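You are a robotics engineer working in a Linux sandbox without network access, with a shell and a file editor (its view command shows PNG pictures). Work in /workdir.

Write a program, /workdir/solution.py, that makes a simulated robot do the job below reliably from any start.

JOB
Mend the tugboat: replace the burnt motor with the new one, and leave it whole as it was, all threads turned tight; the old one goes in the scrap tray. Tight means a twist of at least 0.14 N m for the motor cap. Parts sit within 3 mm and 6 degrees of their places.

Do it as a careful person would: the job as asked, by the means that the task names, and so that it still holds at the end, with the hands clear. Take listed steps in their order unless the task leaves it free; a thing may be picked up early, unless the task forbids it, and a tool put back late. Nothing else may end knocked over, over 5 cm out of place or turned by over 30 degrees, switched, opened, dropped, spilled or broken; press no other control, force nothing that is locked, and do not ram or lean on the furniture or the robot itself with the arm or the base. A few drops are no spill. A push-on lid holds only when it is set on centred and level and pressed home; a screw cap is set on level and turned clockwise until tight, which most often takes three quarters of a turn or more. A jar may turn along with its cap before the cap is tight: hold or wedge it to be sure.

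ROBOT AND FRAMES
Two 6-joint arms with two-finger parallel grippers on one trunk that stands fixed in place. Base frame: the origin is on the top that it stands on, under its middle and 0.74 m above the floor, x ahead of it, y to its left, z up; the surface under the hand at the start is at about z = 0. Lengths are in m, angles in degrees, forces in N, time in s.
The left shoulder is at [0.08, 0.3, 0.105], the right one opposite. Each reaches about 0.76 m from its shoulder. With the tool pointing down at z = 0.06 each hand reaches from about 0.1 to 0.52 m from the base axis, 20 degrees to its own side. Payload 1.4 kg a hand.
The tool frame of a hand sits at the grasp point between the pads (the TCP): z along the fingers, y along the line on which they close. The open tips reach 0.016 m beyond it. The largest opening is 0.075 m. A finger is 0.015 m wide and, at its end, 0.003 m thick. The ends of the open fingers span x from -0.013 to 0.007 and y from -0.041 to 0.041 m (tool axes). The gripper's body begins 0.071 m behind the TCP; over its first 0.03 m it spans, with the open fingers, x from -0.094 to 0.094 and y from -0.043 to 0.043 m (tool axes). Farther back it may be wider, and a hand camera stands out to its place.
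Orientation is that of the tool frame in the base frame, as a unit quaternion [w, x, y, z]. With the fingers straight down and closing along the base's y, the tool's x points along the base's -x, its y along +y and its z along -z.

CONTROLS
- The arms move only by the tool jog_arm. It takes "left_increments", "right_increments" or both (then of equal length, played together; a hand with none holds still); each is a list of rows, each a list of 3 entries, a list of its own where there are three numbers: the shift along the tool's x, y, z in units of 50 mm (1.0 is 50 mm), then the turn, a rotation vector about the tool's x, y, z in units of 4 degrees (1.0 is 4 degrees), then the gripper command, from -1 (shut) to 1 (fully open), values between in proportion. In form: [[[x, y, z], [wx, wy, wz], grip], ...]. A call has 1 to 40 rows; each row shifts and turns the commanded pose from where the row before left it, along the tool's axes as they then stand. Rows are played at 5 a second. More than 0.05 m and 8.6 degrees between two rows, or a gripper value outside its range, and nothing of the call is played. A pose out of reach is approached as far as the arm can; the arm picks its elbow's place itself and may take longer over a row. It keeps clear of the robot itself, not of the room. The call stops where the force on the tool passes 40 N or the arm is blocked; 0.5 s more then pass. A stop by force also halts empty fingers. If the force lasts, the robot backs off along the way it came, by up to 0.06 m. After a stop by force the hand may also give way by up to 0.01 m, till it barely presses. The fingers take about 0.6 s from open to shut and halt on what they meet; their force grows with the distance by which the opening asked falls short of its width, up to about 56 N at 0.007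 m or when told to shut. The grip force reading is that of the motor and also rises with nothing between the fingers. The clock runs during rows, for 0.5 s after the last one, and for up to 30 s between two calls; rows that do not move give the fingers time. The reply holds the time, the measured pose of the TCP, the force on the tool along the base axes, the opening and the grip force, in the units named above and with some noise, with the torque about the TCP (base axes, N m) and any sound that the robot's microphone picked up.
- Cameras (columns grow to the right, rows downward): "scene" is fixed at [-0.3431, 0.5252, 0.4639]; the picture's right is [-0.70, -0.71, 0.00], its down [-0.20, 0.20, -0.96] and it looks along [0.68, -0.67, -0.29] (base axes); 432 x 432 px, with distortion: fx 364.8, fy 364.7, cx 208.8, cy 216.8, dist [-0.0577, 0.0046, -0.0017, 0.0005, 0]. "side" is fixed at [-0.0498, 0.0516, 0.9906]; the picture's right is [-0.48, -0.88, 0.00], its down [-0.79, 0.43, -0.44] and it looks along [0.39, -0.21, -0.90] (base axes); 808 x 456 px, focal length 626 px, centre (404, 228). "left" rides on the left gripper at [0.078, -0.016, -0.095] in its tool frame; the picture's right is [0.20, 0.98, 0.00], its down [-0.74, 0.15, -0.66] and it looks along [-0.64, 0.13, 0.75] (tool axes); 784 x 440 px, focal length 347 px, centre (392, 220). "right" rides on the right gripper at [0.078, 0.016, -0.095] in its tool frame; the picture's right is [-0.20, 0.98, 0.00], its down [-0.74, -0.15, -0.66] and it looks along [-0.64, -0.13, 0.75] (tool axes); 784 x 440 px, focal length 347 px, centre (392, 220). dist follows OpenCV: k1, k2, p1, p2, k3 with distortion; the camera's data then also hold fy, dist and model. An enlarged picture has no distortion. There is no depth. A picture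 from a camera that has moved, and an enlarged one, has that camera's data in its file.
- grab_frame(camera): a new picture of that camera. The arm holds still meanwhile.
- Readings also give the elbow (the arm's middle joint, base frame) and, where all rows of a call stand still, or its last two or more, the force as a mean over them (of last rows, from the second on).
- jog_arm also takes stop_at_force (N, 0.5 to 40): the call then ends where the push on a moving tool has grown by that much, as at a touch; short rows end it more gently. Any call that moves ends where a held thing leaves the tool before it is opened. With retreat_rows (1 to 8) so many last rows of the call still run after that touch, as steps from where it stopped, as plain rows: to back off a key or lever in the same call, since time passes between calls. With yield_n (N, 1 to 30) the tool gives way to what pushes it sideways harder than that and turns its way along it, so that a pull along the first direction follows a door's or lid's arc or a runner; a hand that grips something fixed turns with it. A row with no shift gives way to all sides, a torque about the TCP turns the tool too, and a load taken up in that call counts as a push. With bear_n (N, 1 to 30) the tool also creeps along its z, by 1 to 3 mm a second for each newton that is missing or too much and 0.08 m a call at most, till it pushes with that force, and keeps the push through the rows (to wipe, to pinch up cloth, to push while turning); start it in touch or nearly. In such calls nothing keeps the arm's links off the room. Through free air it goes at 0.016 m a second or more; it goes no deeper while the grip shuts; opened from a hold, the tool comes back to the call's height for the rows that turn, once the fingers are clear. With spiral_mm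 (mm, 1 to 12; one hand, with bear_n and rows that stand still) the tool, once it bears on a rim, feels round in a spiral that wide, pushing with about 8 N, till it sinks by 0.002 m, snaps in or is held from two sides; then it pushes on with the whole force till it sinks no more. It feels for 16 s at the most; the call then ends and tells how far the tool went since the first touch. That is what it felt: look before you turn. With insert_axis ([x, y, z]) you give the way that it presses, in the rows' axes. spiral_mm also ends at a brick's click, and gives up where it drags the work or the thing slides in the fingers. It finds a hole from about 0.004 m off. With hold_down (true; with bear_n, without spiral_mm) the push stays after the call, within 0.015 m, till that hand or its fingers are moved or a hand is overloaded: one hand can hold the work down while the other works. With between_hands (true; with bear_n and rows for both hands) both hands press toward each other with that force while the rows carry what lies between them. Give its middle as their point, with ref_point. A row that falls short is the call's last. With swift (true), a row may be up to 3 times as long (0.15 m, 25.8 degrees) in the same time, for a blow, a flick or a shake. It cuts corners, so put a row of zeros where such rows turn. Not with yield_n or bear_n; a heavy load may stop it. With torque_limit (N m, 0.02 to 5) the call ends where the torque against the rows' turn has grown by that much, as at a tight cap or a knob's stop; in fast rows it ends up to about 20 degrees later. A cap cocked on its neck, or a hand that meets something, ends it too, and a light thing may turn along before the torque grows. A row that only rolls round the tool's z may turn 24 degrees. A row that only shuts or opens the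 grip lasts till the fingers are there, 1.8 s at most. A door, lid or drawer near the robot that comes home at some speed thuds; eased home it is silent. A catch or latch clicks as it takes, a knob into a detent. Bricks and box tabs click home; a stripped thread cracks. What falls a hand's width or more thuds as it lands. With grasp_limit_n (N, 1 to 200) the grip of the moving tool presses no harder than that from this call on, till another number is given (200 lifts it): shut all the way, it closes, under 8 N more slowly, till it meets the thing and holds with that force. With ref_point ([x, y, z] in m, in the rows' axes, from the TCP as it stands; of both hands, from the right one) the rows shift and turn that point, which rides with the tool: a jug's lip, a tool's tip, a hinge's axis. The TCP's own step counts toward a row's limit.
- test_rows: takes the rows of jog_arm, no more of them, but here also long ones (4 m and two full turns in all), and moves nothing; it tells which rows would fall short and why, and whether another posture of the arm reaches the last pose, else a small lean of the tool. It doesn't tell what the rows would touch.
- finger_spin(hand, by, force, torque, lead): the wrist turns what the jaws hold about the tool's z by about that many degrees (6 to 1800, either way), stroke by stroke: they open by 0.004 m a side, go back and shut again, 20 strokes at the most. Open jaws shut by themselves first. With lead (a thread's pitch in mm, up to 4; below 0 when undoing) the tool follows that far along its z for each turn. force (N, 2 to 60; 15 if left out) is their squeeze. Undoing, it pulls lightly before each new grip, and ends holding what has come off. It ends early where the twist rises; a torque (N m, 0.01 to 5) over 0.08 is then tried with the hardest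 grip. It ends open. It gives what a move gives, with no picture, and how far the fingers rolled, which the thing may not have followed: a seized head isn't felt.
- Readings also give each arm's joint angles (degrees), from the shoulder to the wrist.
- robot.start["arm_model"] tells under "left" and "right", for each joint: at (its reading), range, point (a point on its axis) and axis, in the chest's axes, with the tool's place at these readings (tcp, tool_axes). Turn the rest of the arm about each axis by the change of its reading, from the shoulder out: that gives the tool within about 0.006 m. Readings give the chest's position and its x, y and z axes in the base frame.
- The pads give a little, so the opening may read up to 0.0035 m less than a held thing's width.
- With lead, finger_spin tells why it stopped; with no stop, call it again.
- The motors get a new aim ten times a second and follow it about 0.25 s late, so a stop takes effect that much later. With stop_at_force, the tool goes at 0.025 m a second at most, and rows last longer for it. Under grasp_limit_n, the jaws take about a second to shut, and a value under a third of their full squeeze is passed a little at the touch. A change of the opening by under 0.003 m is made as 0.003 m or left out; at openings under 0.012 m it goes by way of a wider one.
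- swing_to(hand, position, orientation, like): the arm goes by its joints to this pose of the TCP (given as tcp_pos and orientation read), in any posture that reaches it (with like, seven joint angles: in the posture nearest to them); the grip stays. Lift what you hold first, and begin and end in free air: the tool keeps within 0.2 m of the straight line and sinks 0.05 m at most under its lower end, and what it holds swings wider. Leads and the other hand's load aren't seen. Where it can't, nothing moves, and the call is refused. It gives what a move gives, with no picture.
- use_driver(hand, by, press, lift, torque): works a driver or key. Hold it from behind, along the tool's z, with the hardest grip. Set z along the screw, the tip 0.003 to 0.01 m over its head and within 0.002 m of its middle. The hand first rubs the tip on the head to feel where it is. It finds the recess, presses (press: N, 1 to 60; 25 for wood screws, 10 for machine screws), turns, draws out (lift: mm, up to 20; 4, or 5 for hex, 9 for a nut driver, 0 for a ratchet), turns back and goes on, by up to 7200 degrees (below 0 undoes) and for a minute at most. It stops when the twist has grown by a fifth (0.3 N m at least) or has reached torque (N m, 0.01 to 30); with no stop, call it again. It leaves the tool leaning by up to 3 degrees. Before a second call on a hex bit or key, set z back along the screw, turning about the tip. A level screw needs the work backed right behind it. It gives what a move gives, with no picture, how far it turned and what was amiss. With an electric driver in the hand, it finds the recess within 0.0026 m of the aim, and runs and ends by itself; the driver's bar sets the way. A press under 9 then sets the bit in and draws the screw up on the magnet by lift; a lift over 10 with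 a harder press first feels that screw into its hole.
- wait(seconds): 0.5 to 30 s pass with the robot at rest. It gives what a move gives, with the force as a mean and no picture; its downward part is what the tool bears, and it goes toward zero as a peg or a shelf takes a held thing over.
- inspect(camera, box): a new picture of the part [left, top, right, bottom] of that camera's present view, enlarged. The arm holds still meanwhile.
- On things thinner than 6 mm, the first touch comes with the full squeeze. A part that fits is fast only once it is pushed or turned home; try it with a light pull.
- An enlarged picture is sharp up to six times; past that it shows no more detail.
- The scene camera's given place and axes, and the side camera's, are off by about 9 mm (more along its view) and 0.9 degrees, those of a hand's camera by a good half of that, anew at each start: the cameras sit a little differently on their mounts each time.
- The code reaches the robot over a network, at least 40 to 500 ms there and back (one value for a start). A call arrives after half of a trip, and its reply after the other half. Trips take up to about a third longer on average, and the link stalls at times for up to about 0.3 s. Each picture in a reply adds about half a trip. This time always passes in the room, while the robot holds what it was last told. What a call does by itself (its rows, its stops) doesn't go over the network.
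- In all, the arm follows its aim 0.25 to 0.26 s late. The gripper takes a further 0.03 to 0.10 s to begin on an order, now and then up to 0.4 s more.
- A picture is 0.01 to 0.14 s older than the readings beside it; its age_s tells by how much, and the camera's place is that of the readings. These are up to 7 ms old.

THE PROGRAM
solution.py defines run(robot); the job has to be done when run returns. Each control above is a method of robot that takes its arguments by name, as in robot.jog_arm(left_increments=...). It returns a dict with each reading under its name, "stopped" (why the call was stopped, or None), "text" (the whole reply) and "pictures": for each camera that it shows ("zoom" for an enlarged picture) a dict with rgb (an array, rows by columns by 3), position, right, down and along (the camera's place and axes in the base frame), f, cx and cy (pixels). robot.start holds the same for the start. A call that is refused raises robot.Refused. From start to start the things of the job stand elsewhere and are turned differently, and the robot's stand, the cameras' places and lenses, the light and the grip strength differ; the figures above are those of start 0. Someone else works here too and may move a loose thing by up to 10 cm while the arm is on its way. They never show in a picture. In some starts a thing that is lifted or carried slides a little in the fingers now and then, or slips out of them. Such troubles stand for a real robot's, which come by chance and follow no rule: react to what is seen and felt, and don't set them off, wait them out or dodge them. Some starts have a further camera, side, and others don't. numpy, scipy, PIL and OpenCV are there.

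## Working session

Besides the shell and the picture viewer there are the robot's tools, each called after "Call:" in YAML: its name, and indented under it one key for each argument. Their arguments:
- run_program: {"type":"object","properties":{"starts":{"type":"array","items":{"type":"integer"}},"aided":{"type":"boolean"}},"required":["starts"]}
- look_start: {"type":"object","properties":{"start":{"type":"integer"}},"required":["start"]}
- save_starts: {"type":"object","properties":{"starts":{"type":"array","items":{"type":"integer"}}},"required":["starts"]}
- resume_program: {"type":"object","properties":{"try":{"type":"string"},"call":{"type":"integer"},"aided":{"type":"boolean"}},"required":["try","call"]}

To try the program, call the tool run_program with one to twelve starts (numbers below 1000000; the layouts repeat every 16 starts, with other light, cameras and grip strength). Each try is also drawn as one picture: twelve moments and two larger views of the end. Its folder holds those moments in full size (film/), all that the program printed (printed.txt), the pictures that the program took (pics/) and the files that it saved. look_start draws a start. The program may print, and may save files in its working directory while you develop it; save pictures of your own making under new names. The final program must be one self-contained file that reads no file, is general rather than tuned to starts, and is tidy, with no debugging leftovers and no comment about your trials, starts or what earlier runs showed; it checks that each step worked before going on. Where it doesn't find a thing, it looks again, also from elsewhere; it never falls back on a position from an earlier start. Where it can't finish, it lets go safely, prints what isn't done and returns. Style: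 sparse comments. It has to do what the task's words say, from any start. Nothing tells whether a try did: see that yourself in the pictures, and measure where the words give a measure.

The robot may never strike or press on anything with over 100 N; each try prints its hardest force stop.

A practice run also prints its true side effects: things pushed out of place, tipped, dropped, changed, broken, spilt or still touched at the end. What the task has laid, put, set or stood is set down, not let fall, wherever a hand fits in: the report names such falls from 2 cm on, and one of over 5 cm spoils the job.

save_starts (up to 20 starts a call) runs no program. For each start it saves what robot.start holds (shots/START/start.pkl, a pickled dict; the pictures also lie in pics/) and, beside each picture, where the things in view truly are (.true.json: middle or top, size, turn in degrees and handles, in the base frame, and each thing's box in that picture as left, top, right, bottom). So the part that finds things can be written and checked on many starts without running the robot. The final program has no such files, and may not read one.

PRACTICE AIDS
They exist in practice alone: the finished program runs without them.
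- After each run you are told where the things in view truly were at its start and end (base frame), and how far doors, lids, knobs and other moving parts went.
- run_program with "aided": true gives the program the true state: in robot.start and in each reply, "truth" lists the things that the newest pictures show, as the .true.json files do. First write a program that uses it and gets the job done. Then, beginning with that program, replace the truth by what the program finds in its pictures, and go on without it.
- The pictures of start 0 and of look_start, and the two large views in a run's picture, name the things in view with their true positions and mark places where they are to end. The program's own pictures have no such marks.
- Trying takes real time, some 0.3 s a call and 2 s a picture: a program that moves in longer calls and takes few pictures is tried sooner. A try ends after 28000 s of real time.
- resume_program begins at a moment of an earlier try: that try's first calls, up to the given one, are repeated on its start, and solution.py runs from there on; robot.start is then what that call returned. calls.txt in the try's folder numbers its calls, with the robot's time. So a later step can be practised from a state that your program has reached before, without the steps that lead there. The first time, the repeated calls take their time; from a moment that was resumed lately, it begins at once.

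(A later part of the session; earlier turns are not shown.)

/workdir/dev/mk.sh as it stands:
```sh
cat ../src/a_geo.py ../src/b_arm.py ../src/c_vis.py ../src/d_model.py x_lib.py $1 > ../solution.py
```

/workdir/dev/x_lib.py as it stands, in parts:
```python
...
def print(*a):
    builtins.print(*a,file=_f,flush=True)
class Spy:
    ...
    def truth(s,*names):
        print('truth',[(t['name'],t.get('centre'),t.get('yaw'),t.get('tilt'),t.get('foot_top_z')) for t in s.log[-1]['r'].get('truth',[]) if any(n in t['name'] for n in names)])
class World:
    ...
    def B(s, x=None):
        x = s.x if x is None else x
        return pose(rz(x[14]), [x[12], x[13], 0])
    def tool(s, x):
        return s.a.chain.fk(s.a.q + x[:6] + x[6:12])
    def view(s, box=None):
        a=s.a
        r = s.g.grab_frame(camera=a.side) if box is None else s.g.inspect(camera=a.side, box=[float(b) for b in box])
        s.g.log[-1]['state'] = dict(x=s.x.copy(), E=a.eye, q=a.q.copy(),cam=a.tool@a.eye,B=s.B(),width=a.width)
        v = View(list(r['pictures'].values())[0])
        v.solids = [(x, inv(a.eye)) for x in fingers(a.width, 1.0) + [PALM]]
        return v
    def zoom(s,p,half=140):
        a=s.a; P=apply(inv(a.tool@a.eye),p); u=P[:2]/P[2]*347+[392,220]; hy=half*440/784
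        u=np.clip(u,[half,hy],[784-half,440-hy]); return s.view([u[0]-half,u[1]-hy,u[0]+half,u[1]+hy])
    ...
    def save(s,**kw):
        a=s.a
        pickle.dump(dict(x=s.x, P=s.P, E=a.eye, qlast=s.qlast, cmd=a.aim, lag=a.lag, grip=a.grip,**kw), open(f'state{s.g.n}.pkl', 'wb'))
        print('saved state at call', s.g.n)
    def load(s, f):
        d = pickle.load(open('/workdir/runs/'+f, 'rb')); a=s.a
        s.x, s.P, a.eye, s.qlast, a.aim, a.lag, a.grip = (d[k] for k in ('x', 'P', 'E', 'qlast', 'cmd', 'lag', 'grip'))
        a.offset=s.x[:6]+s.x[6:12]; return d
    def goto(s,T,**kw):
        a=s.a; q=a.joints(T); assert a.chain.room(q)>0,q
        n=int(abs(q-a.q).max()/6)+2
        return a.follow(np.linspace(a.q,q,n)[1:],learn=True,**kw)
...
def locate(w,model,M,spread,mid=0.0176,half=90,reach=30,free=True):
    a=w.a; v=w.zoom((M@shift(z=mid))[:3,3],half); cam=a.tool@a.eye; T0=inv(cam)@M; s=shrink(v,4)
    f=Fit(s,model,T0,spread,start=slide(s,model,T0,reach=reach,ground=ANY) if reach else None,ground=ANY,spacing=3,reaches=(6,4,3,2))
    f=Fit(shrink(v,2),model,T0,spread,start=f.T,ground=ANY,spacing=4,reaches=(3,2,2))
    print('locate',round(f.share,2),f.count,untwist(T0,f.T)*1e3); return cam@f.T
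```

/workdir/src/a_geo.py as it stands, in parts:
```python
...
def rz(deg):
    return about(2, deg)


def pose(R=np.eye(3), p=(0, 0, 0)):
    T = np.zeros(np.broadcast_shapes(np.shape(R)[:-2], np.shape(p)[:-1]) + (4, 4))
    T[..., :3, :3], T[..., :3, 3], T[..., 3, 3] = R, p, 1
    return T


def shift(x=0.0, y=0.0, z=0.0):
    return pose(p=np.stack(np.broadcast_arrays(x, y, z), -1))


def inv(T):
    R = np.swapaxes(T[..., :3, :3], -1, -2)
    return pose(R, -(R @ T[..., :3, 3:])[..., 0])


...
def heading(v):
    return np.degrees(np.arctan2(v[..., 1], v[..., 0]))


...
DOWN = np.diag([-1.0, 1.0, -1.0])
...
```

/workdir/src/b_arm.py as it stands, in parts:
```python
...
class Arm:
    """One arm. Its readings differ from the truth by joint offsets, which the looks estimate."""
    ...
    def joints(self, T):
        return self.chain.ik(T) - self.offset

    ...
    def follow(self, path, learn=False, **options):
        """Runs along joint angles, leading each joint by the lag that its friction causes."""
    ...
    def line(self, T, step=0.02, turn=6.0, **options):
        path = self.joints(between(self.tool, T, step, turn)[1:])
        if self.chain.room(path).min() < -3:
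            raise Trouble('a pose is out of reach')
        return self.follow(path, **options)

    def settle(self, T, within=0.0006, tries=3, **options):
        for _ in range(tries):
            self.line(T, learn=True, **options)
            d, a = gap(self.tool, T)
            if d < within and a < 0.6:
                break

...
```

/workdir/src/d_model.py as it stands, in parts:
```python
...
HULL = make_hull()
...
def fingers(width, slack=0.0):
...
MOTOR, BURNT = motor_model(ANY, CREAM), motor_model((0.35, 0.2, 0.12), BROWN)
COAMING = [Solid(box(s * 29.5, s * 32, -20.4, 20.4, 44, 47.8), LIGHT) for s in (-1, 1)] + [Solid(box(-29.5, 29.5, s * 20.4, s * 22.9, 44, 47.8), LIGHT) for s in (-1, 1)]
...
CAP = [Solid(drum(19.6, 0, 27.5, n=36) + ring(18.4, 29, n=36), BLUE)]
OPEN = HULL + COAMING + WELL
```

View /tmp/a.png

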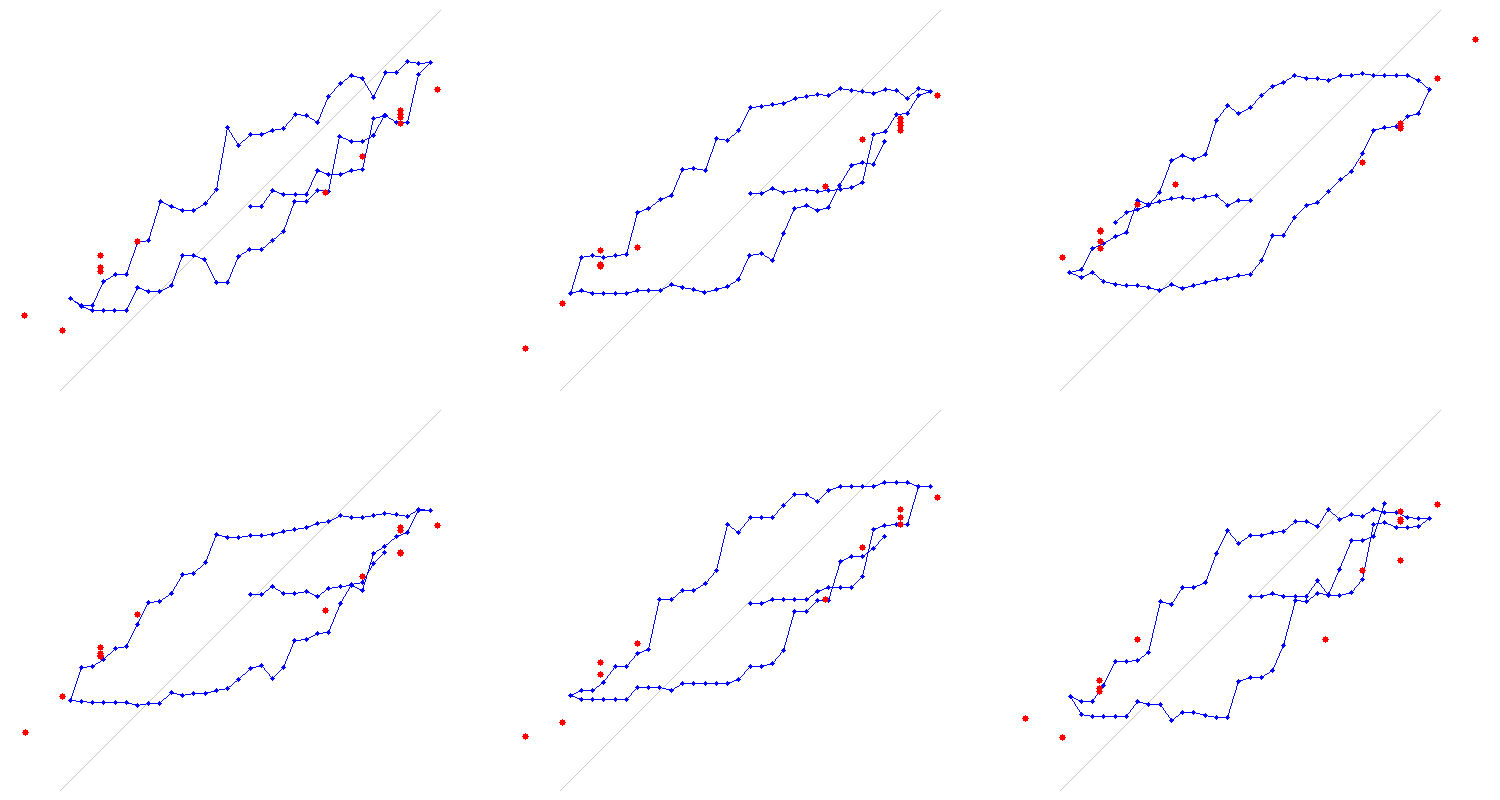

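```bash
cd /workdir/dev; cat > e17.py <<'EOF'
def main(g):
    a = Arm(g,'right'); w = World(g, a, [0.297, -0.11, -90]); H=w.load('020_start1/state15.pkl')['H']; a.aim=a.q.copy()
    a.fingers(0.04); w.zoom(w.B()[:3,3]+[0,0,0.07],80); g.truth('new')
    a.line(shift(z=0.05)@a.tool); locate(w,MOTOR,w.B()@shift(z=0.0454),[0.003,0.003,0.01,0.03,0.03,0.001],reach=10); g.truth('new')
    g.verbose=False
    a.fingers(0.075)
    D = lambda x,y,z,yaw=0: pose(rz(yaw) @ DOWN, [x,y,z])
    w.goto(D(0.29,-0.2,0.15,30)); w.goto(D(0.29,-0.282,0.06,30))
    C=shift(0.29,-0.282,0); sp=[0.01]*3+[0.02,0.02,0.001]
    C=locate(w,CAP,C,sp,0.015,130); GC=pose(rz(30)@DOWN,[0,0,0.023]); a.settle(C@GC,tries=2); C=locate(w,CAP,C,sp,0.015,130,0); print(C[:3,3])
    a.fingers(0,25); a.line(shift(z=0.11)@a.tool); H=inv(GC)
    hand=lambda: inv(a.tool)@locate(w,CAP,a.tool@H,[0.003,0.003,0.003,0.02,0.02,0.001],0.015,150,0)
    H=hand()
    W=lambda z,yaw,dx=0,dy=0: w.B()@pose(rz(yaw+60),[dx,dy,z])@inv(H)
    look=lambda: w.look(OPEN[:-2],[(s,inv(a.eye)@H) for s in CAP]+[(s,inv(a.tool@a.eye)@w.B()@shift(z=0.0454)) for s in MOTOR])
    rel=lambda: print('cap in boat',(inv(w.B())@a.tool@H)[:3,3]*1e3,np.degrees((inv(w.B())@a.tool@H)[:2,2]))
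    w.goto(W(0.105,60)); a.follow(a.joints(np.array([W(0.1,y) for y in range(60,146,5)])),learn=True); look(); a.settle(W(0.088,145),tries=2); look(); a.settle(W(0.070,145)); look(); H=hand(); a.settle(W(0.069,145)); look(); rel(); g.truth('cap')
    w.save(H=H); g.verbose=True
    a.line(W(0.052,145),step=0.002,stop_at_force=6); look(); rel(); g.truth('cap'); w.save(H=H)
    for yaw in range(120,-56,-25):
        a.follow(a.joints(np.array([W(0.058,y) for y in np.linspace(yaw+20,yaw,5)]))); look(); rel(); g.truth('cap')
    w.save(H=H)
    a.line(W(0.072,yaw),step=0.004); rel()
EOF
sh mk.sh e17.py
```

```text
(no output)
```

Call:
resume_program:
  try: "020_start1"
  call: 335
  aided: true

```text
start 1: the program ran to its end; ended at 589 s after 46 calls; force stops 0; side effects: tug cap is still touched; picture: runs/022_start1/film.png
truly, at the start (base frame, m): new motor middle [0.138, -0.001, 0.012], turned -52.0 degrees; boat cabin middle [0.297, -0.11, 0.08], turned -90.0 degrees; scrap tray top [0.194, -0.107, 0.004], turned 93.0 degrees; push pin middle [0.357, 0.281, 0.017], turned -90.0 degrees; push pin middle [0.357, 0.335, 0.017], turned -90.0 degrees; drive link middle [0.324, 0.282, 0.017], turned -90.0 degrees; link stand middle [0.337, 0.308, 0.009], turned -90.0 degrees; drive link middle [0.324, 0.336, 0.017], turned -90.0 degrees; drive motor middle [0.244, 0.28, 0.008], turned -94.0 degrees; drive motor middle [0.244, 0.34, 0.008], turned -84.0 degrees; leaflet middle [0.531, 0.48, 0.133], turned -90.0 degrees; drive cover middle [0.167, 0.33, 0.006], turned -94.0 degrees; drive cover middle [0.167, 0.24, 0.006], turned -87.0 degrees; scrap tray middle [0.194, -0.107, 0.011], turned 93.0 degrees; leaflet middle [0.516, -0.015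, 0.133], turned -92.0 degrees; motor stand middle [0.177, 0.05, 0.006], turned -90.0 degrees
truly, at the end (base frame, m): motor cap middle [0.297, -0.11, 0.075], turned -148.0 degrees; boat cabin middle [0.201, -0.244, 0.036], turned -90.0 degrees; burnt motor middle [0.197, -0.11, 0.022], turned -70.0 degrees; scrap tray top [0.194, -0.107, 0.004], turned 93.0 degrees; push pin middle [0.357, 0.281, 0.017], turned -90.0 degrees; push pin middle [0.357, 0.335, 0.017], turned -90.0 degrees; drive link middle [0.324, 0.282, 0.017], turned -90.0 degrees; link stand middle [0.337, 0.308, 0.009], turned -90.0 degrees; scrap tray middle [0.194, -0.107, 0.011], turned 93.0 degrees; drive link middle [0.324, 0.336, 0.017], turned -90.0 degrees; drive motor middle [0.244, 0.28, 0.008], turned -94.0 degrees; drive motor middle [0.244, 0.34, 0.008], turned -84.0 degrees; motor stand middle [0.177, 0.05, 0.006], turned -90.0 degrees; leaflet middle [0.531, 0.48, 0.133], turned -90.0 degrees; leaflet middle [0.516, -0.015, 0.133], turned -92.0 degrees; drive cover middle [0.167, 0.33, 0.006], turned -94.0 degrees
```

```bash
cd /workdir; cut -c1-180 runs/022_start1/out.txt
```

```text
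1  r t 521.1 p [ 287.8 -105.8   82.2] F [-0.2  0.5 -0.2] M [ 0.05 -0.04  0.08] w 0.0399 0.2 
truth [('new motor', [0.297, -0.11, 0.063], 87.0, 0, [0.046, 0.081])]
3  r t 523.3 p [ 287.4 -108.9  133.4] F [ 0.4 -0.3 -4.9] M [ 0.07 -0.08  0.05] w 0.0399 0.0 
locate 0.51 72 [-0.6   2.27  0.41 -0.81 22.84  0.  ]
truth [('new motor', [0.297, -0.11, 0.063], 87.0, 0, [0.046, 0.081])]
locate 0.92 102 [-6.33 -1.72 -3.22 -0.88  2.52  0.01]
locate 0.77 114 [  0.32   0.8   -0.87  -9.44 -16.02   0.02]
[ 0.28 -0.28 -0.  ]
locate 0.75 60 [-0.25 -0.13 -1.17  1.55  0.59  0.  ]
look 0.8 322 innov [-0.3 -0.6  3.8] tool in boat [  0.6   0.6 127.4] z axis [0.22 0.96]
look 0.8 343 innov [-0.7  0.4  0.1] tool in boat [  0.7  -0.2 110.8] z axis [-0.3 -0.1]
look 0.78 362 innov [ 0.6 -0.1  0.2] tool in boat [-0.1  0.8 94.2] z axis [-0.06 -0.06]
locate 0.7 56 [ 0.    0.02  0.06 -3.01  0.57  0.  ]
look 0.75 352 innov [-0.5  0.2 -0.5] tool in boat [-0.6  0.1 92.8] z axis [-0.04 -0.05]
cap in boat [-0.42  0.26 68.69] [-0.07 -0.07]
truth [('motor cap', [0.296, -0.108, 0.082], 52.0, 2, [0.067, 0.098])]
saved state at call 27
28  r t 563.9 p [ 295.4 -106.8   88. ] F [-1.7 -2.9 -3.9] M [ 0.06 -0.1   0.  ] w 0.0383 25.3 stopped in row 6 (right hand): the force on the tool changed by as much as was asked; 
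look 0.77 370 innov [ 0.9 -0.2  0.3] tool in boat [ 0.9  0.6 87. ] z axis [ 0.1  -0.39]
cap in boat [ 1.23  0.82 62.94] [-0.42 -0.2 ]
truth [('motor cap', [0.297, -0.11, 0.077], 52.0, 0, [0.062, 0.091])]
saved state at call 29
30  r t 566.7 p [ 294.5 -106.2   86.9] F [-4.6 -7.  -2.4] M [0.05 0.1  0.09] w 0.0383 25.4 
look 0.73 278 innov [ 0.4 -0.6  0.3] tool in boat [ 1.1  0.2 86.6] z axis [-0.27 -0.95]
cap in boat [ 1.78  0.21 62.49] [-1.02  0.19]
truth [('motor cap', [0.297, -0.11, 0.076], 28.0, 0, [0.062, 0.091])]
32  r t 569.5 p [ 294.2 -106.2   86.4] F [-5.2 -7.5 -2.5] M [ 0.05 -0.04  0.12] w 0.0383 25.5 
look 0.76 270 innov [0.1 0.8 0.3] tool in boat [ 0.4 -0.  86.5] z axis [-0.47 -1.27]
cap in boat [ 1.24 -0.21 62.4 ] [-1.36  0.42]
truth [('motor cap', [0.297, -0.11, 0.076], 3.0, 0, [0.062, 0.091])]
34  r t 572.3 p [ 294.3 -106.8   86.1] F [-5.5 -5.9 -2.1] M [-0.2   0.13  0.09] w 0.0383 24.9 
look 0.81 311 innov [-0.1  0.8  0.3] tool in boat [ 0.4 -0.2 86.3] z axis [-0.56 -1.06]
cap in boat [ 1.06 -0.55 62.23] [-1.16  0.55]
truth [('motor cap', [0.297, -0.11, 0.076], -22.0, 0, [0.062, 0.091])]
36  r t 575.1 p [ 293.7 -106.2   85.9] F [-6.4 -6.6 -3.8] M [ 0.1 -0.1  0.1] w 0.0383 24.9 
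look 0.86 419 innov [ 0.7 -0.4  0.7] tool in boat [ 0.3 -0.4 86.4] z axis [-0.73 -0.49]
cap in boat [ 0.73 -0.96 62.33] [-0.59  0.77]
truth [('motor cap', [0.297, -0.11, 0.076], -47.0, 0, [0.061, 0.09])]
38  r t 578.0 p [ 294.7 -105.5   86.5] F [8.2 2.4 4.5] M [0.32 0.18 0.1 ] w 0.0383 24.5 
look 0.9 490 innov [-0.5 -0.4 -0.3] tool in boat [-0.  -0.4 86.3] z axis [-0.96 -0.38]
cap in boat [ 0.23 -1.11 62.2 ] [-0.45  1.04]
truth [('motor cap', [0.297, -0.11, 0.076], -72.0, 0, [0.061, 0.09])]
40  r t 580.8 p [ 295.5 -105.2   86.5] F [5.6 1.8 3.4] M [ 0.42 -0.03  0.09] w 0.0383 25.2 
look 0.87 467 innov [-0.2 -0.2  0.3] tool in boat [-0.2 -0.3 86.1] z axis [-0.74 -0.25]
cap in boat [-0.13 -0.88 62.02] [-0.28  0.84]
truth [('motor cap', [0.297, -0.11, 0.076], -97.0, 0, [0.061, 0.09])]
42  r t 583.7 p [ 296.  -104.9   86.6] F [3.7 0.  2.7] M [ 0.42 -0.13  0.11] w 0.0383 24.9 
look 0.9 430 innov [-0.4 -0.1  0.1] tool in boat [-0.4 -0.4 85.9] z axis [ 0.08 -0.44]
cap in boat [-0.4  -0.56 61.76] [-0.43  0.02]
truth [('motor cap', [0.297, -0.11, 0.076], -122.0, 0, [0.061, 0.09])]
44  r t 586.4 p [ 296.9 -105.    87. ] F [4.5 2.7 2.8] M [ 0.17 -0.34  0.06] w 0.0383 24.8 
look 0.85 327 innov [-0.2 -0.1 -0.3] tool in boat [-0.4  0.  85.5] z axis [-0.33 -0.49]
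cap in boat [-0.45 -0.23 61.39] [-0.43  0.42]
truth [('motor cap', [0.297, -0.11, 0.075], -147.0, 0, [0.061, 0.09])]
saved state at call 45
46  r t 588.8 p [ 295.5 -105.4   87.9] F [ -6.5  -4.4 -17.6] M [ 0.42 -0.28  0.1 ] w 0.0383 25.1 
cap in boat [ 0.04 -1.78 62.33] [-0.64  0.77]
```

```bash
cd /workdir/dev; cat > e18.py <<'EOF'
def main(g):
    a = Arm(g,'right'); w = World(g, a, [0.297, -0.11, -90]); H=w.load('022_start1/state45.pkl')['H']
    G = lambda z, yaw=0: pose(rz(yaw) @ DOWN, w.B()[:3,3]+[0, 0, z])
    z=0.083
    for stroke in range(6):
        a.fingers(0.055); a.follow(a.joints(G(z,np.linspace(-45,145,26))),learn=True); w.look(HULL+COAMING); a.settle(G(z,145),tries=1); a.fingers(0,25); g.truth('cap'); w.save()
        z-=0.001
        s=a.follow(a.joints(G(z,np.linspace(140,-50,36))),torque_limit=0.1); print(a.q); w.look(HULL+COAMING); g.truth('cap')
        if s: break
    w.save()
    yaw=heading(-a.tool[:3,0])
    for k in range(14):
        yaw-=1.5 if k<8 else 4; q=a.joints(G(a.tool[2,3],yaw)); a.follow([q]); print('wound',a.aim[5]-a.q[5],a.q[5])
        if k%2: w.view(); g.truth('cap')
        if a.heard: break
EOF
sh mk.sh e18.py;  wc -l ../runs/022_start1/calls.txt
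```

```text
381 ../runs/022_start1/calls.txt
```

Call:
resume_program:
  try: "022_start1"
  call: 380
  aided: true

```text
start 1: the program ran to its end; ended at 734 s after 56 calls; force stops 0; side effects: tug cap is still touched; picture: runs/023_start1/film.png
truly, at the start (base frame, m): new motor middle [0.138, -0.001, 0.012], turned -52.0 degrees; boat cabin middle [0.297, -0.11, 0.08], turned -90.0 degrees; scrap tray top [0.194, -0.107, 0.004], turned 93.0 degrees; push pin middle [0.357, 0.281, 0.017], turned -90.0 degrees; push pin middle [0.357, 0.335, 0.017], turned -90.0 degrees; drive link middle [0.324, 0.282, 0.017], turned -90.0 degrees; link stand middle [0.337, 0.308, 0.009], turned -90.0 degrees; drive link middle [0.324, 0.336, 0.017], turned -90.0 degrees; drive motor middle [0.244, 0.28, 0.008], turned -94.0 degrees; drive motor middle [0.244, 0.34, 0.008], turned -84.0 degrees; leaflet middle [0.531, 0.48, 0.133], turned -90.0 degrees; drive cover middle [0.167, 0.33, 0.006], turned -94.0 degrees; drive cover middle [0.167, 0.24, 0.006], turned -87.0 degrees; scrap tray middle [0.194, -0.107, 0.011], turned 93.0 degrees; leaflet middle [0.516, -0.015, 0.133], turned -92.0 degrees; motor stand middle [0.177, 0.05, 0.006], turned -90.0 degrees
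truly, at the end (base frame, m): motor cap middle [0.297, -0.11, 0.071], turned 65.0 degrees; boat cabin middle [0.201, -0.244, 0.036], turned -90.0 degrees; burnt motor middle [0.197, -0.11, 0.022], turned -70.0 degrees; push pin middle [0.357, 0.281, 0.017], turned -90.0 degrees; push pin middle [0.357, 0.335, 0.017], turned -90.0 degrees; drive link middle [0.324, 0.282, 0.017], turned -90.0 degrees; scrap tray middle [0.194, -0.107, 0.011], turned 93.0 degrees; link stand middle [0.337, 0.308, 0.009], turned -90.0 degrees; drive link middle [0.324, 0.336, 0.017], turned -90.0 degrees; drive motor middle [0.244, 0.28, 0.008], turned -94.0 degrees; drive motor middle [0.244, 0.34, 0.008], turned -84.0 degrees; motor stand middle [0.177, 0.05, 0.006], turned -90.0 degrees; leaflet middle [0.531, 0.48, 0.133], turned -90.0 degrees; leaflet middle [0.516, -0.015, 0.133], turned -92.0 degrees; drive cover middle [0.167, 0.33, 0.006], turned -94.0 degrees; drive cover middle [0.167, 0.24, 0.006], turned -87.0 degrees
```

```bash
cd /workdir; cut -c1-240 runs/023_start1/out.txt | grep -v '^look\|w 0.05\|saved\|truth \[\]' | tail -62
```

```text
5  r t 600.1 p [ 293.9 -105.2   85. ] F [4.  2.  1.4] M [0.16 0.08 0.08] w 0.0383 24.8 
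truth [('motor cap', [0.297, -0.11, 0.075], -147.0, 0, [0.061, 0.09])]
6  r t 614.9 p [ 298.7 -107.2   83.8] F [6.1 2.7 3.2] M [-0.03  0.05  0.1 ] w 0.0383 25.1 
[ 31.01   8.08 105.29  65.39  90.4   80.8 ]
truth [('motor cap', [0.297, -0.11, 0.074], 19.0, 0, [0.06, 0.089])]
12  r t 628.8 p [ 294.4 -105.3   84.9] F [5.  3.6 2.2] M [ 0.07  0.18 -0.05] w 0.0383 25.2 
truth [('motor cap', [0.297, -0.11, 0.074], 19.0, 0, [0.06, 0.089])]
13  r t 642.8 p [ 298.7 -107.2   83.6] F [4.9 2.5 2.2] M [ 0.05 -0.05  0.1 ] w 0.0383 24.7 
[ 30.98   8.04 105.38  65.23  90.34  80.51]
truth [('motor cap', [0.297, -0.11, 0.073], -176.0, 0, [0.059, 0.088])]
19  r t 656.7 p [ 295.6 -106.4   87.3] F [-3.1 -4.8  0.4] M [ 0.24 -0.19  0.01] w 0.0383 25.4 
truth [('motor cap', [0.297, -0.11, 0.073], -176.0, 0, [0.059, 0.088])]
20  r t 665.5 p [ 296.5 -105.3   86.8] F [5.4 3.4 5. ] M [-0.11  0.04  0.1 ] w 0.038 24.2 
[ 30.92   7.36 105.61  65.41  89.33  81.4 ]
truth [('motor cap', [0.297, -0.11, 0.072], -10.0, 0, [0.058, 0.087])]
26  r t 678.9 p [ 293.7 -105.3   83.3] F [-4.1 -4.8  0.4] M [ 0.26 -0.14 -0.05] w 0.0383 25.2 
truth [('motor cap', [0.297, -0.11, 0.072], -10.0, 0, [0.058, 0.087])]
27  r t 692.9 p [ 297.6 -106.3   82.4] F [6.7 2.3 3.8] M [-0.11  0.01  0.12] w 0.0383 24.3 
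[ 31.04   7.76 106.05  64.8   90.03  81.71]
truth [('motor cap', [0.297, -0.11, 0.071], 154.0, 0, [0.057, 0.086])]
33  r t 706.7 p [ 294.  -105.1   79.2] F [ 0.5 -0.6  3.4] M [ 0.12  0.07 -0.02] w 0.0383 25.5 
truth [('motor cap', [0.297, -0.11, 0.071], 153.0, 0, [0.057, 0.086])]
34  r t 710.6 p [ 294.5 -104.3   78.7] F [0.8 1.7 1.9] M [ 0.19 -0.57 -0.16] w 0.0383 24.8 stopped in row 12 (right hand): the torque grew by the amount asked; the commanded pose is now the measured one
[ 45.36  14.03  99.26  66.02  89.55 -44.15]
truth [('motor cap', [0.297, -0.11, 0.071], 99.0, 0, [0.056, 0.085])]
36  r t 712.6 p [ 295.4 -105.5   78.7] F [6.7 7.1 3.4] M [-0.35  0.47 -0.02] w 0.0383 25.4 
wound 2.448083904705044 -44.667829252951925
37  r t 713.9 p [ 294.7 -106.3   77.9] F [-5.5 -2.4 -1.1] M [-0.21  0.21  0.17] w 0.0383 25.0 
wound 3.799759554070434 -44.66497021733592
truth [('motor cap', [0.297, -0.11, 0.071], 98.0, 0, [0.056, 0.085])]
39  r t 715.8 p [ 294.8 -106.2   77.9] F [-4.1 -3.6 -0.3] M [-0.21  0.41  0.13] w 0.0383 25.2 
wound 3.8749721405590662 -43.388475103546426
40  r t 717.1 p [ 294.8 -106.2   77.9] F [-3.3 -3.  -0.2] M [-0.23  0.52  0.13] w 0.0383 24.7 
wound 3.9653011420036606 -42.12983063561373
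truth [('motor cap', [0.297, -0.11, 0.071], 96.0, 0, [0.056, 0.085])]
42  r t 718.9 p [ 295.  -106.2   77.8] F [-3.  -3.7  0. ] M [-0.11  0.29  0.08] w 0.0383 25.2 
wound 3.570447711245272 -40.38864552831842
43  r t 720.3 p [ 295.  -106.1   77.8] F [-2.7 -2.5  0.1] M [-0.24  0.53  0.13] w 0.0383 25.1 
wound 3.790694170342178 -39.2651099922863
truth [('motor cap', [0.297, -0.11, 0.071], 92.0, 0, [0.056, 0.085])]
45  r t 722.1 p [ 295.  -106.2   77.8] F [-5.2 -2.9  0.8] M [ 0.02 -0.01  0.11] w 0.0383 25.2 
wound 3.4390959959466585 -37.57218772781551
46  r t 723.5 p [ 295.  -106.2   77.8] F [-3.7 -4.3 -0.9] M [0.   0.07 0.13] w 0.0383 24.9 
wound 3.751255352167142 -36.54538946389551
truth [('motor cap', [0.297, -0.11, 0.071], 89.0, 0, [0.056, 0.085])]
48  r t 725.3 p [ 294.9 -106.3   77.7] F [-5.5 -3.7  0.3] M [-0.04  0.    0.09] w 0.0383 25.6 
wound 3.720775267541324 -32.95523350145645
49  r t 726.7 p [ 295.2 -106.3   77.5] F [-6.5 -3.4 -0.5] M [-0.01 -0.16  0.07] w 0.0383 25.0 
wound 3.5319599053004183 -29.221208717312845
truth [('motor cap', [0.297, -0.11, 0.071], 81.0, 0, [0.056, 0.085])]
51  r t 728.5 p [ 295.2 -106.3   77.5] F [-5.  -3.5  0. ] M [-0.09  0.04  0.16] w 0.0383 25.3 
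wound 3.6734820791503395 -25.83028993102566
52  r t 729.9 p [ 295.4 -106.3   77.3] F [-6.5 -3.7  0.8] M [-0.08 -0.01  0.16] w 0.0383 25.6 
wound 3.9028956045548924 -22.53834950136361
truth [('motor cap', [0.297, -0.11, 0.071], 73.0, 0, [0.056, 0.085])]
54  r t 731.7 p [ 295.5 -106.2   77.2] F [-5.9 -4.5  0.1] M [-0.07 -0.01  0.22] w 0.0383 25.0 
wound 4.269132272355261 -19.39265307061963
55  r t 733.0 p [ 295.6 -106.2   77.1] F [-6.8 -4.6  0.5] M [ 0.11 -0.09  0.25] w 0.0383 25.0 
wound 4.217520939594047 -15.836877032122024
truth [('motor cap', [0.297, -0.11, 0.071], 65.0, 0, [0.056, 0.085])]
```

```bash
cd /workdir; ls; ls src dev runs; wc -l src/* dev/*.py; cat src/a_geo.py src/b_arm.py
```

```text
dev
mont.py
pics
runs
shots
solution.py
src
start0
dev:
arm.py
armmodel.py
ba.py
dbg.py
e1.py
e10.py
e11.py
e12.py
e13.py
e14.py
e15.py
e16.py
e17.py
e18.py
e2.py
e3.py
e4.py
e5.py
e6.py
e7.py
e8.py
e9.py
exp2.py
explib.py
fpar.json
kin.py
mk.sh
model.py
out.txt
par.json
par2.json
sh.py
t1.py
t10.py
t11.py
t12.py
t13.py
t14.py
t2.py
t3.py
t4.py
t5.py
t6.py
t7.py
t8.py
t9.py
vis.py
x_lib.py

runs:
002_start1
004_start1
005_start1
006_start9
007_start1
008_start1
008_start14
008_start17
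009_start1
010_start1
011_start1
012_start1
013_start1
014_start1
015_start1
016_start1
017_start1
018_start1
019_start1
020_start1
021_start1
022_start1
023_start1

src:
a_geo.py
b_arm.py
c_vis.py
d_model.py
  156 src/a_geo.py
   84 src/b_arm.py
  183 src/c_vis.py
   57 src/d_model.py
   74 dev/arm.py
    1 dev/armmodel.py
   45 dev/ba.py
   37 dev/dbg.py
   19 dev/e1.py
   21 dev/e10.py
   10 dev/e11.py
    9 dev/e12.py
   13 dev/e13.py
   11 dev/e14.py
   14 dev/e15.py
    8 dev/e16.py
   23 dev/e17.py
   15 dev/e18.py
   15 dev/e2.py
   20 dev/e3.py
   13 dev/e4.py
   16 dev/e5.py
   16 dev/e6.py
   14 dev/e7.py
   24 dev/e8.py
   28 dev/e9.py
   61 dev/exp2.py
   48 dev/explib.py
   64 dev/kin.py
   47 dev/model.py
    8 dev/sh.py
   19 dev/t1.py
   26 dev/t10.py
   35 dev/t11.py
   33 dev/t12.py
   24 dev/t13.py
   12 dev/t14.py
   13 dev/t2.py
   15 dev/t3.py
   19 dev/t4.py
   19 dev/t5.py
   15 dev/t6.py
   18 dev/t7.py
   29 dev/t8.py
   44 dev/t9.py
  194 dev/vis.py
   95 dev/x_lib.py
 1764 total
"""Replaces the burnt motor of the tugboat. Lengths in m (model corners in mm), angles in degrees."""
import cv2
import numpy as np
from scipy.spatial import ConvexHull
from scipy.spatial.transform import Rotation as Rot


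class Trouble(Exception):
    pass


# Geometry

def rotv(v):
    v = np.asarray(v, float)
    a = np.sqrt(v @ v)
    if a < 1e-12:
        return np.eye(3)
    x, y, z = v / a
    K = np.array([[0, -z, y], [z, 0, -x], [-y, x, 0]])
    return np.eye(3) + np.sin(a) * K + (1 - np.cos(a)) * K @ K


def logr(R):
    return Rot.from_matrix(R).as_rotvec()


def about(axis, deg):
    a = np.radians(deg)
    i, j = (axis + 1) % 3, (axis + 2) % 3
    R = np.zeros(np.shape(a) + (3, 3))
    R[..., axis, axis] = 1
    R[..., i, i] = R[..., j, j] = np.cos(a)
    R[..., j, i] = np.sin(a)
    R[..., i, j] = -np.sin(a)
    return R


def rx(deg):
    return about(0, deg)


def ry(deg):
    return about(1, deg)


def rz(deg):
    return about(2, deg)


def pose(R=np.eye(3), p=(0, 0, 0)):
    T = np.zeros(np.broadcast_shapes(np.shape(R)[:-2], np.shape(p)[:-1]) + (4, 4))
    T[..., :3, :3], T[..., :3, 3], T[..., 3, 3] = R, p, 1
    return T


def shift(x=0.0, y=0.0, z=0.0):
    return pose(p=np.stack(np.broadcast_arrays(x, y, z), -1))


def inv(T):
    R = np.swapaxes(T[..., :3, :3], -1, -2)
    return pose(R, -(R @ T[..., :3, 3:])[..., 0])


def apply(T, P):
    P = np.asarray(P, float)
    return P @ np.swapaxes(T[..., :3, :3], -1, -2) + (T[..., None, :3, 3] if P.ndim > 1 else T[..., :3, 3])


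def twist(T, x):
    return T @ pose(rotv(x[3:]), x[:3])


def untwist(A, B):
    D = inv(A) @ B
    return np.r_[D[:3, 3], logr(D[:3, :3])]


def gap(A, B):
    """Distance and angle between two poses."""
    x = untwist(A, B)
    return norm(x[:3]), np.degrees(norm(x[3:]))


def between(A, B, step=0.01, turn=5.0):
    d, a = gap(A, B)
    x = untwist(A, B)
    return np.array([twist(A, x * s) for s in np.linspace(0, 1, int(max(d / step, a / turn)) + 2)])


def heading(v):
    return np.degrees(np.arctan2(v[..., 1], v[..., 0]))


def wrap(deg):
    return (deg + 180) % 360 - 180


norm = np.linalg.norm
DOWN = np.diag([-1.0, 1.0, -1.0])


class Chain:
    """A swivel, three hinges in one plane and a two-joint wrist, measured off the arm model."""

    def __init__(self, model, chest):
        keep = norm(model['axis'], axis=1) > 0.5
        points, axes = np.array(model['point'])[keep] + chest, np.array(model['axis'])[keep]
        sign = np.where([1, 0, 0, 0, 1, 1], np.sign(axes[0, 2]), 1)
        mid = np.array([0, 0, 0, 0, 90, 0])
        at = (np.array(model['at'])[keep] - mid) * sign + mid
        self.lo, self.hi = np.sort((np.array(model['range'])[keep].T - mid) * sign + mid, 0)
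        self.base = points[0] * [1, 1, 0]
        wrist = points[4] + axes[4] * ((points[5] - points[4]) @ axes[4])
        flat = (np.array([*points[1:4], wrist]) - self.base) @ rz(at[0]) @ [1, 0, 1j]
        self.shoulder = flat[0]
        self.links = np.diff(flat) * np.exp(1j * np.radians(np.cumsum(at[1:4])))
        self.tip = (model['tcp'] + chest - wrist) @ self.axes(at)

    @staticmethod
    def axes(q):
        return rz(q[..., 0]) @ ry(q[..., 1:4].sum(-1) - 180) @ rx(90 - q[..., 4]) @ rz(-q[..., 5]) @ DOWN

    def bones(self, q):
        """Shoulder, elbow, wrist hinge and wrist."""
        steps = self.links * np.exp(-1j * np.radians(np.cumsum(q[..., 1:4], -1)))
        flat = self.shoulder + np.cumsum(np.concatenate([0 * steps[..., :1], steps], -1), -1)
        a = np.radians(q[..., :1])
        return self.base + np.stack([flat.real * np.cos(a), flat.real * np.sin(a), flat.imag], -1)

    def fk(self, q):
        R = self.axes(q)
        return pose(R, self.bones(q)[..., 3, :] + R @ self.tip)

    def ik(self, T):
        """Joint angles with the elbow up; NaN where the pose is too far."""
        R = T[..., :3, :3]
        wrist = T[..., :3, 3] - R @ self.tip - self.base
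        swivel = heading(wrist)
        M = rz(-swivel) @ R @ DOWN
        pitch = np.degrees(np.arctan2(M[..., 0, 2], M[..., 2, 2])) + 180
        side = 90 + np.degrees(np.arcsin(np.clip(M[..., 1, 2], -1, 1)))
        roll = -np.degrees(np.arctan2(M[..., 1, 0], M[..., 1, 1]))
        upper, fore, last = self.links
        w = np.hypot(wrist[..., 0], wrist[..., 1]) + 1j * wrist[..., 2] - self.shoulder
        w = w - last * np.exp(-1j * np.radians(pitch))
        cos = (abs(w) ** 2 + abs(upper) ** 2 - abs(fore) ** 2) / (2 * abs(w) * abs(upper))
        arm = w / abs(w) * abs(upper) * np.exp(1j * np.arccos(np.where(abs(cos) < 1, cos, np.nan)))
        lift = np.degrees(np.angle(upper / arm))
        bend = np.degrees(np.angle(fore / (w - arm))) - lift
        return np.stack([swivel, lift, wrap(bend - 90) + 90, wrap(pitch - lift - bend), side, roll], -1)

    def room(self, q):
        """Least distance of the joints from their limits."""
        return np.nan_to_num(np.minimum(q - self.lo, self.hi - q).min(-1), nan=-90)


# Arms

class Arm:
    """One arm. Its readings differ from the truth by joint offsets, which the looks estimate."""
    STILL = np.array([0.04, 0.05, 0.05, 0.08, 0.08, 0.2])

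    def __init__(self, robot, side):
        self.robot, self.side = robot, side
        self.chain = Chain(robot.start['arm_model'][side], np.array(robot.start['chest position']))
        self.read(robot.start)
        self.aim = self.q.copy()
        self.lag = np.outer([-1, 1], [0.3, 1.0, 1.0, 1.2, 0.9, 0.5])
        self.offset = np.zeros(6)
        self.grip, self.load, self.heard = 1.0, None, ''
        self.eye = nominal_eye(side)

    def read(self, reply):
        s = self.side
        R = Rot.from_quat(np.roll(reply[s + '_orientation'], -1)).as_matrix()
        self.q = self.chain.ik(pose(R, reply[s + '_tcp_pos']))
        self.width, self.squeeze = reply[s + '_gripper_width'], reply[s + '_grip_force']
        self.force, self.torque = np.array(reply[s + '_ft_force']), np.array(reply[s + '_wrist_torque'])

    @property
    def tool(self):
        return self.chain.fk(self.q + self.offset)

    def joints(self, T):
        return self.chain.ik(T) - self.offset

    def send(self, aims, rest=2, **options):
        """Plays joint aims as rows; returns why the motion stopped, if it did."""
        steps = []
        for q in aims:
            D = untwist(self.chain.fk(steps[-1][0] if steps else self.aim), self.chain.fk(q))
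            n = int(max(norm(D[:3]) / 0.048, norm(D[3:]) / 0.145)) + 1
            steps += [(q, rotv(-D[3:] * i / n) @ D[:3] / n, D[3:] / n) for i in range(n)]
        rows = [[(d / 0.05).tolist(), (np.degrees(w) / 4).tolist(), self.grip] for _, d, w in steps]
        rows += [[[0, 0, 0], [0, 0, 0], self.grip]] * rest
        self.heard = ''
        for i in range(0, len(rows), 40):
            reply = self.robot.jog_arm(**{self.side + '_increments': rows[i:i + 40]}, **options)
            self.read(reply)
            self.heard += ' '.join(line for line in reply['text'].split('\n') if 'heard' in line)
            if reply['stopped']:
                self.aim = self.q.copy()
                return reply['stopped']
        if steps:
            self.aim = steps[-1][0]

    def follow(self, path, learn=False, **options):
        """Runs along joint angles, leading each joint by the lag that its friction causes."""
        start = at = self.q
        lead, aims = np.clip(self.aim - at, *self.lag), []
        for q in path:
            moving = abs(q - at) > self.STILL
            lead = np.where(moving, np.where(q > at, self.lag[1], self.lag[0]), lead)
            at = np.where(moving, q, at)
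            aims.append(np.clip(at + lead, self.chain.lo + 0.3, self.chain.hi - 0.3))
        stopped = self.send(aims, **options)
        if learn and not stopped and abs(at - self.q).max() < 2.5:
            for j in np.flatnonzero(at != start):
                k = int(lead[j] == self.lag[1, j])
                self.lag[k, j] = np.clip(self.lag[k, j] + 0.6 * (at[j] - self.q[j]), -2.2, 2.2)
        return stopped

    def line(self, T, step=0.02, turn=6.0, **options):
        path = self.joints(between(self.tool, T, step, turn)[1:])
        if self.chain.room(path).min() < -3:
            raise Trouble('a pose is out of reach')
        return self.follow(path, **options)

    def settle(self, T, within=0.0006, tries=3, **options):
        for _ in range(tries):
            self.line(T, learn=True, **options)
            d, a = gap(self.tool, T)
            if d < within and a < 0.6:
                break

    def fingers(self, width, force=200):
        self.grip = float(np.clip(width / 0.0375 - 1, -1, 1))
        self.send([], rest=4 if width else 7, grasp_limit_n=force)
```

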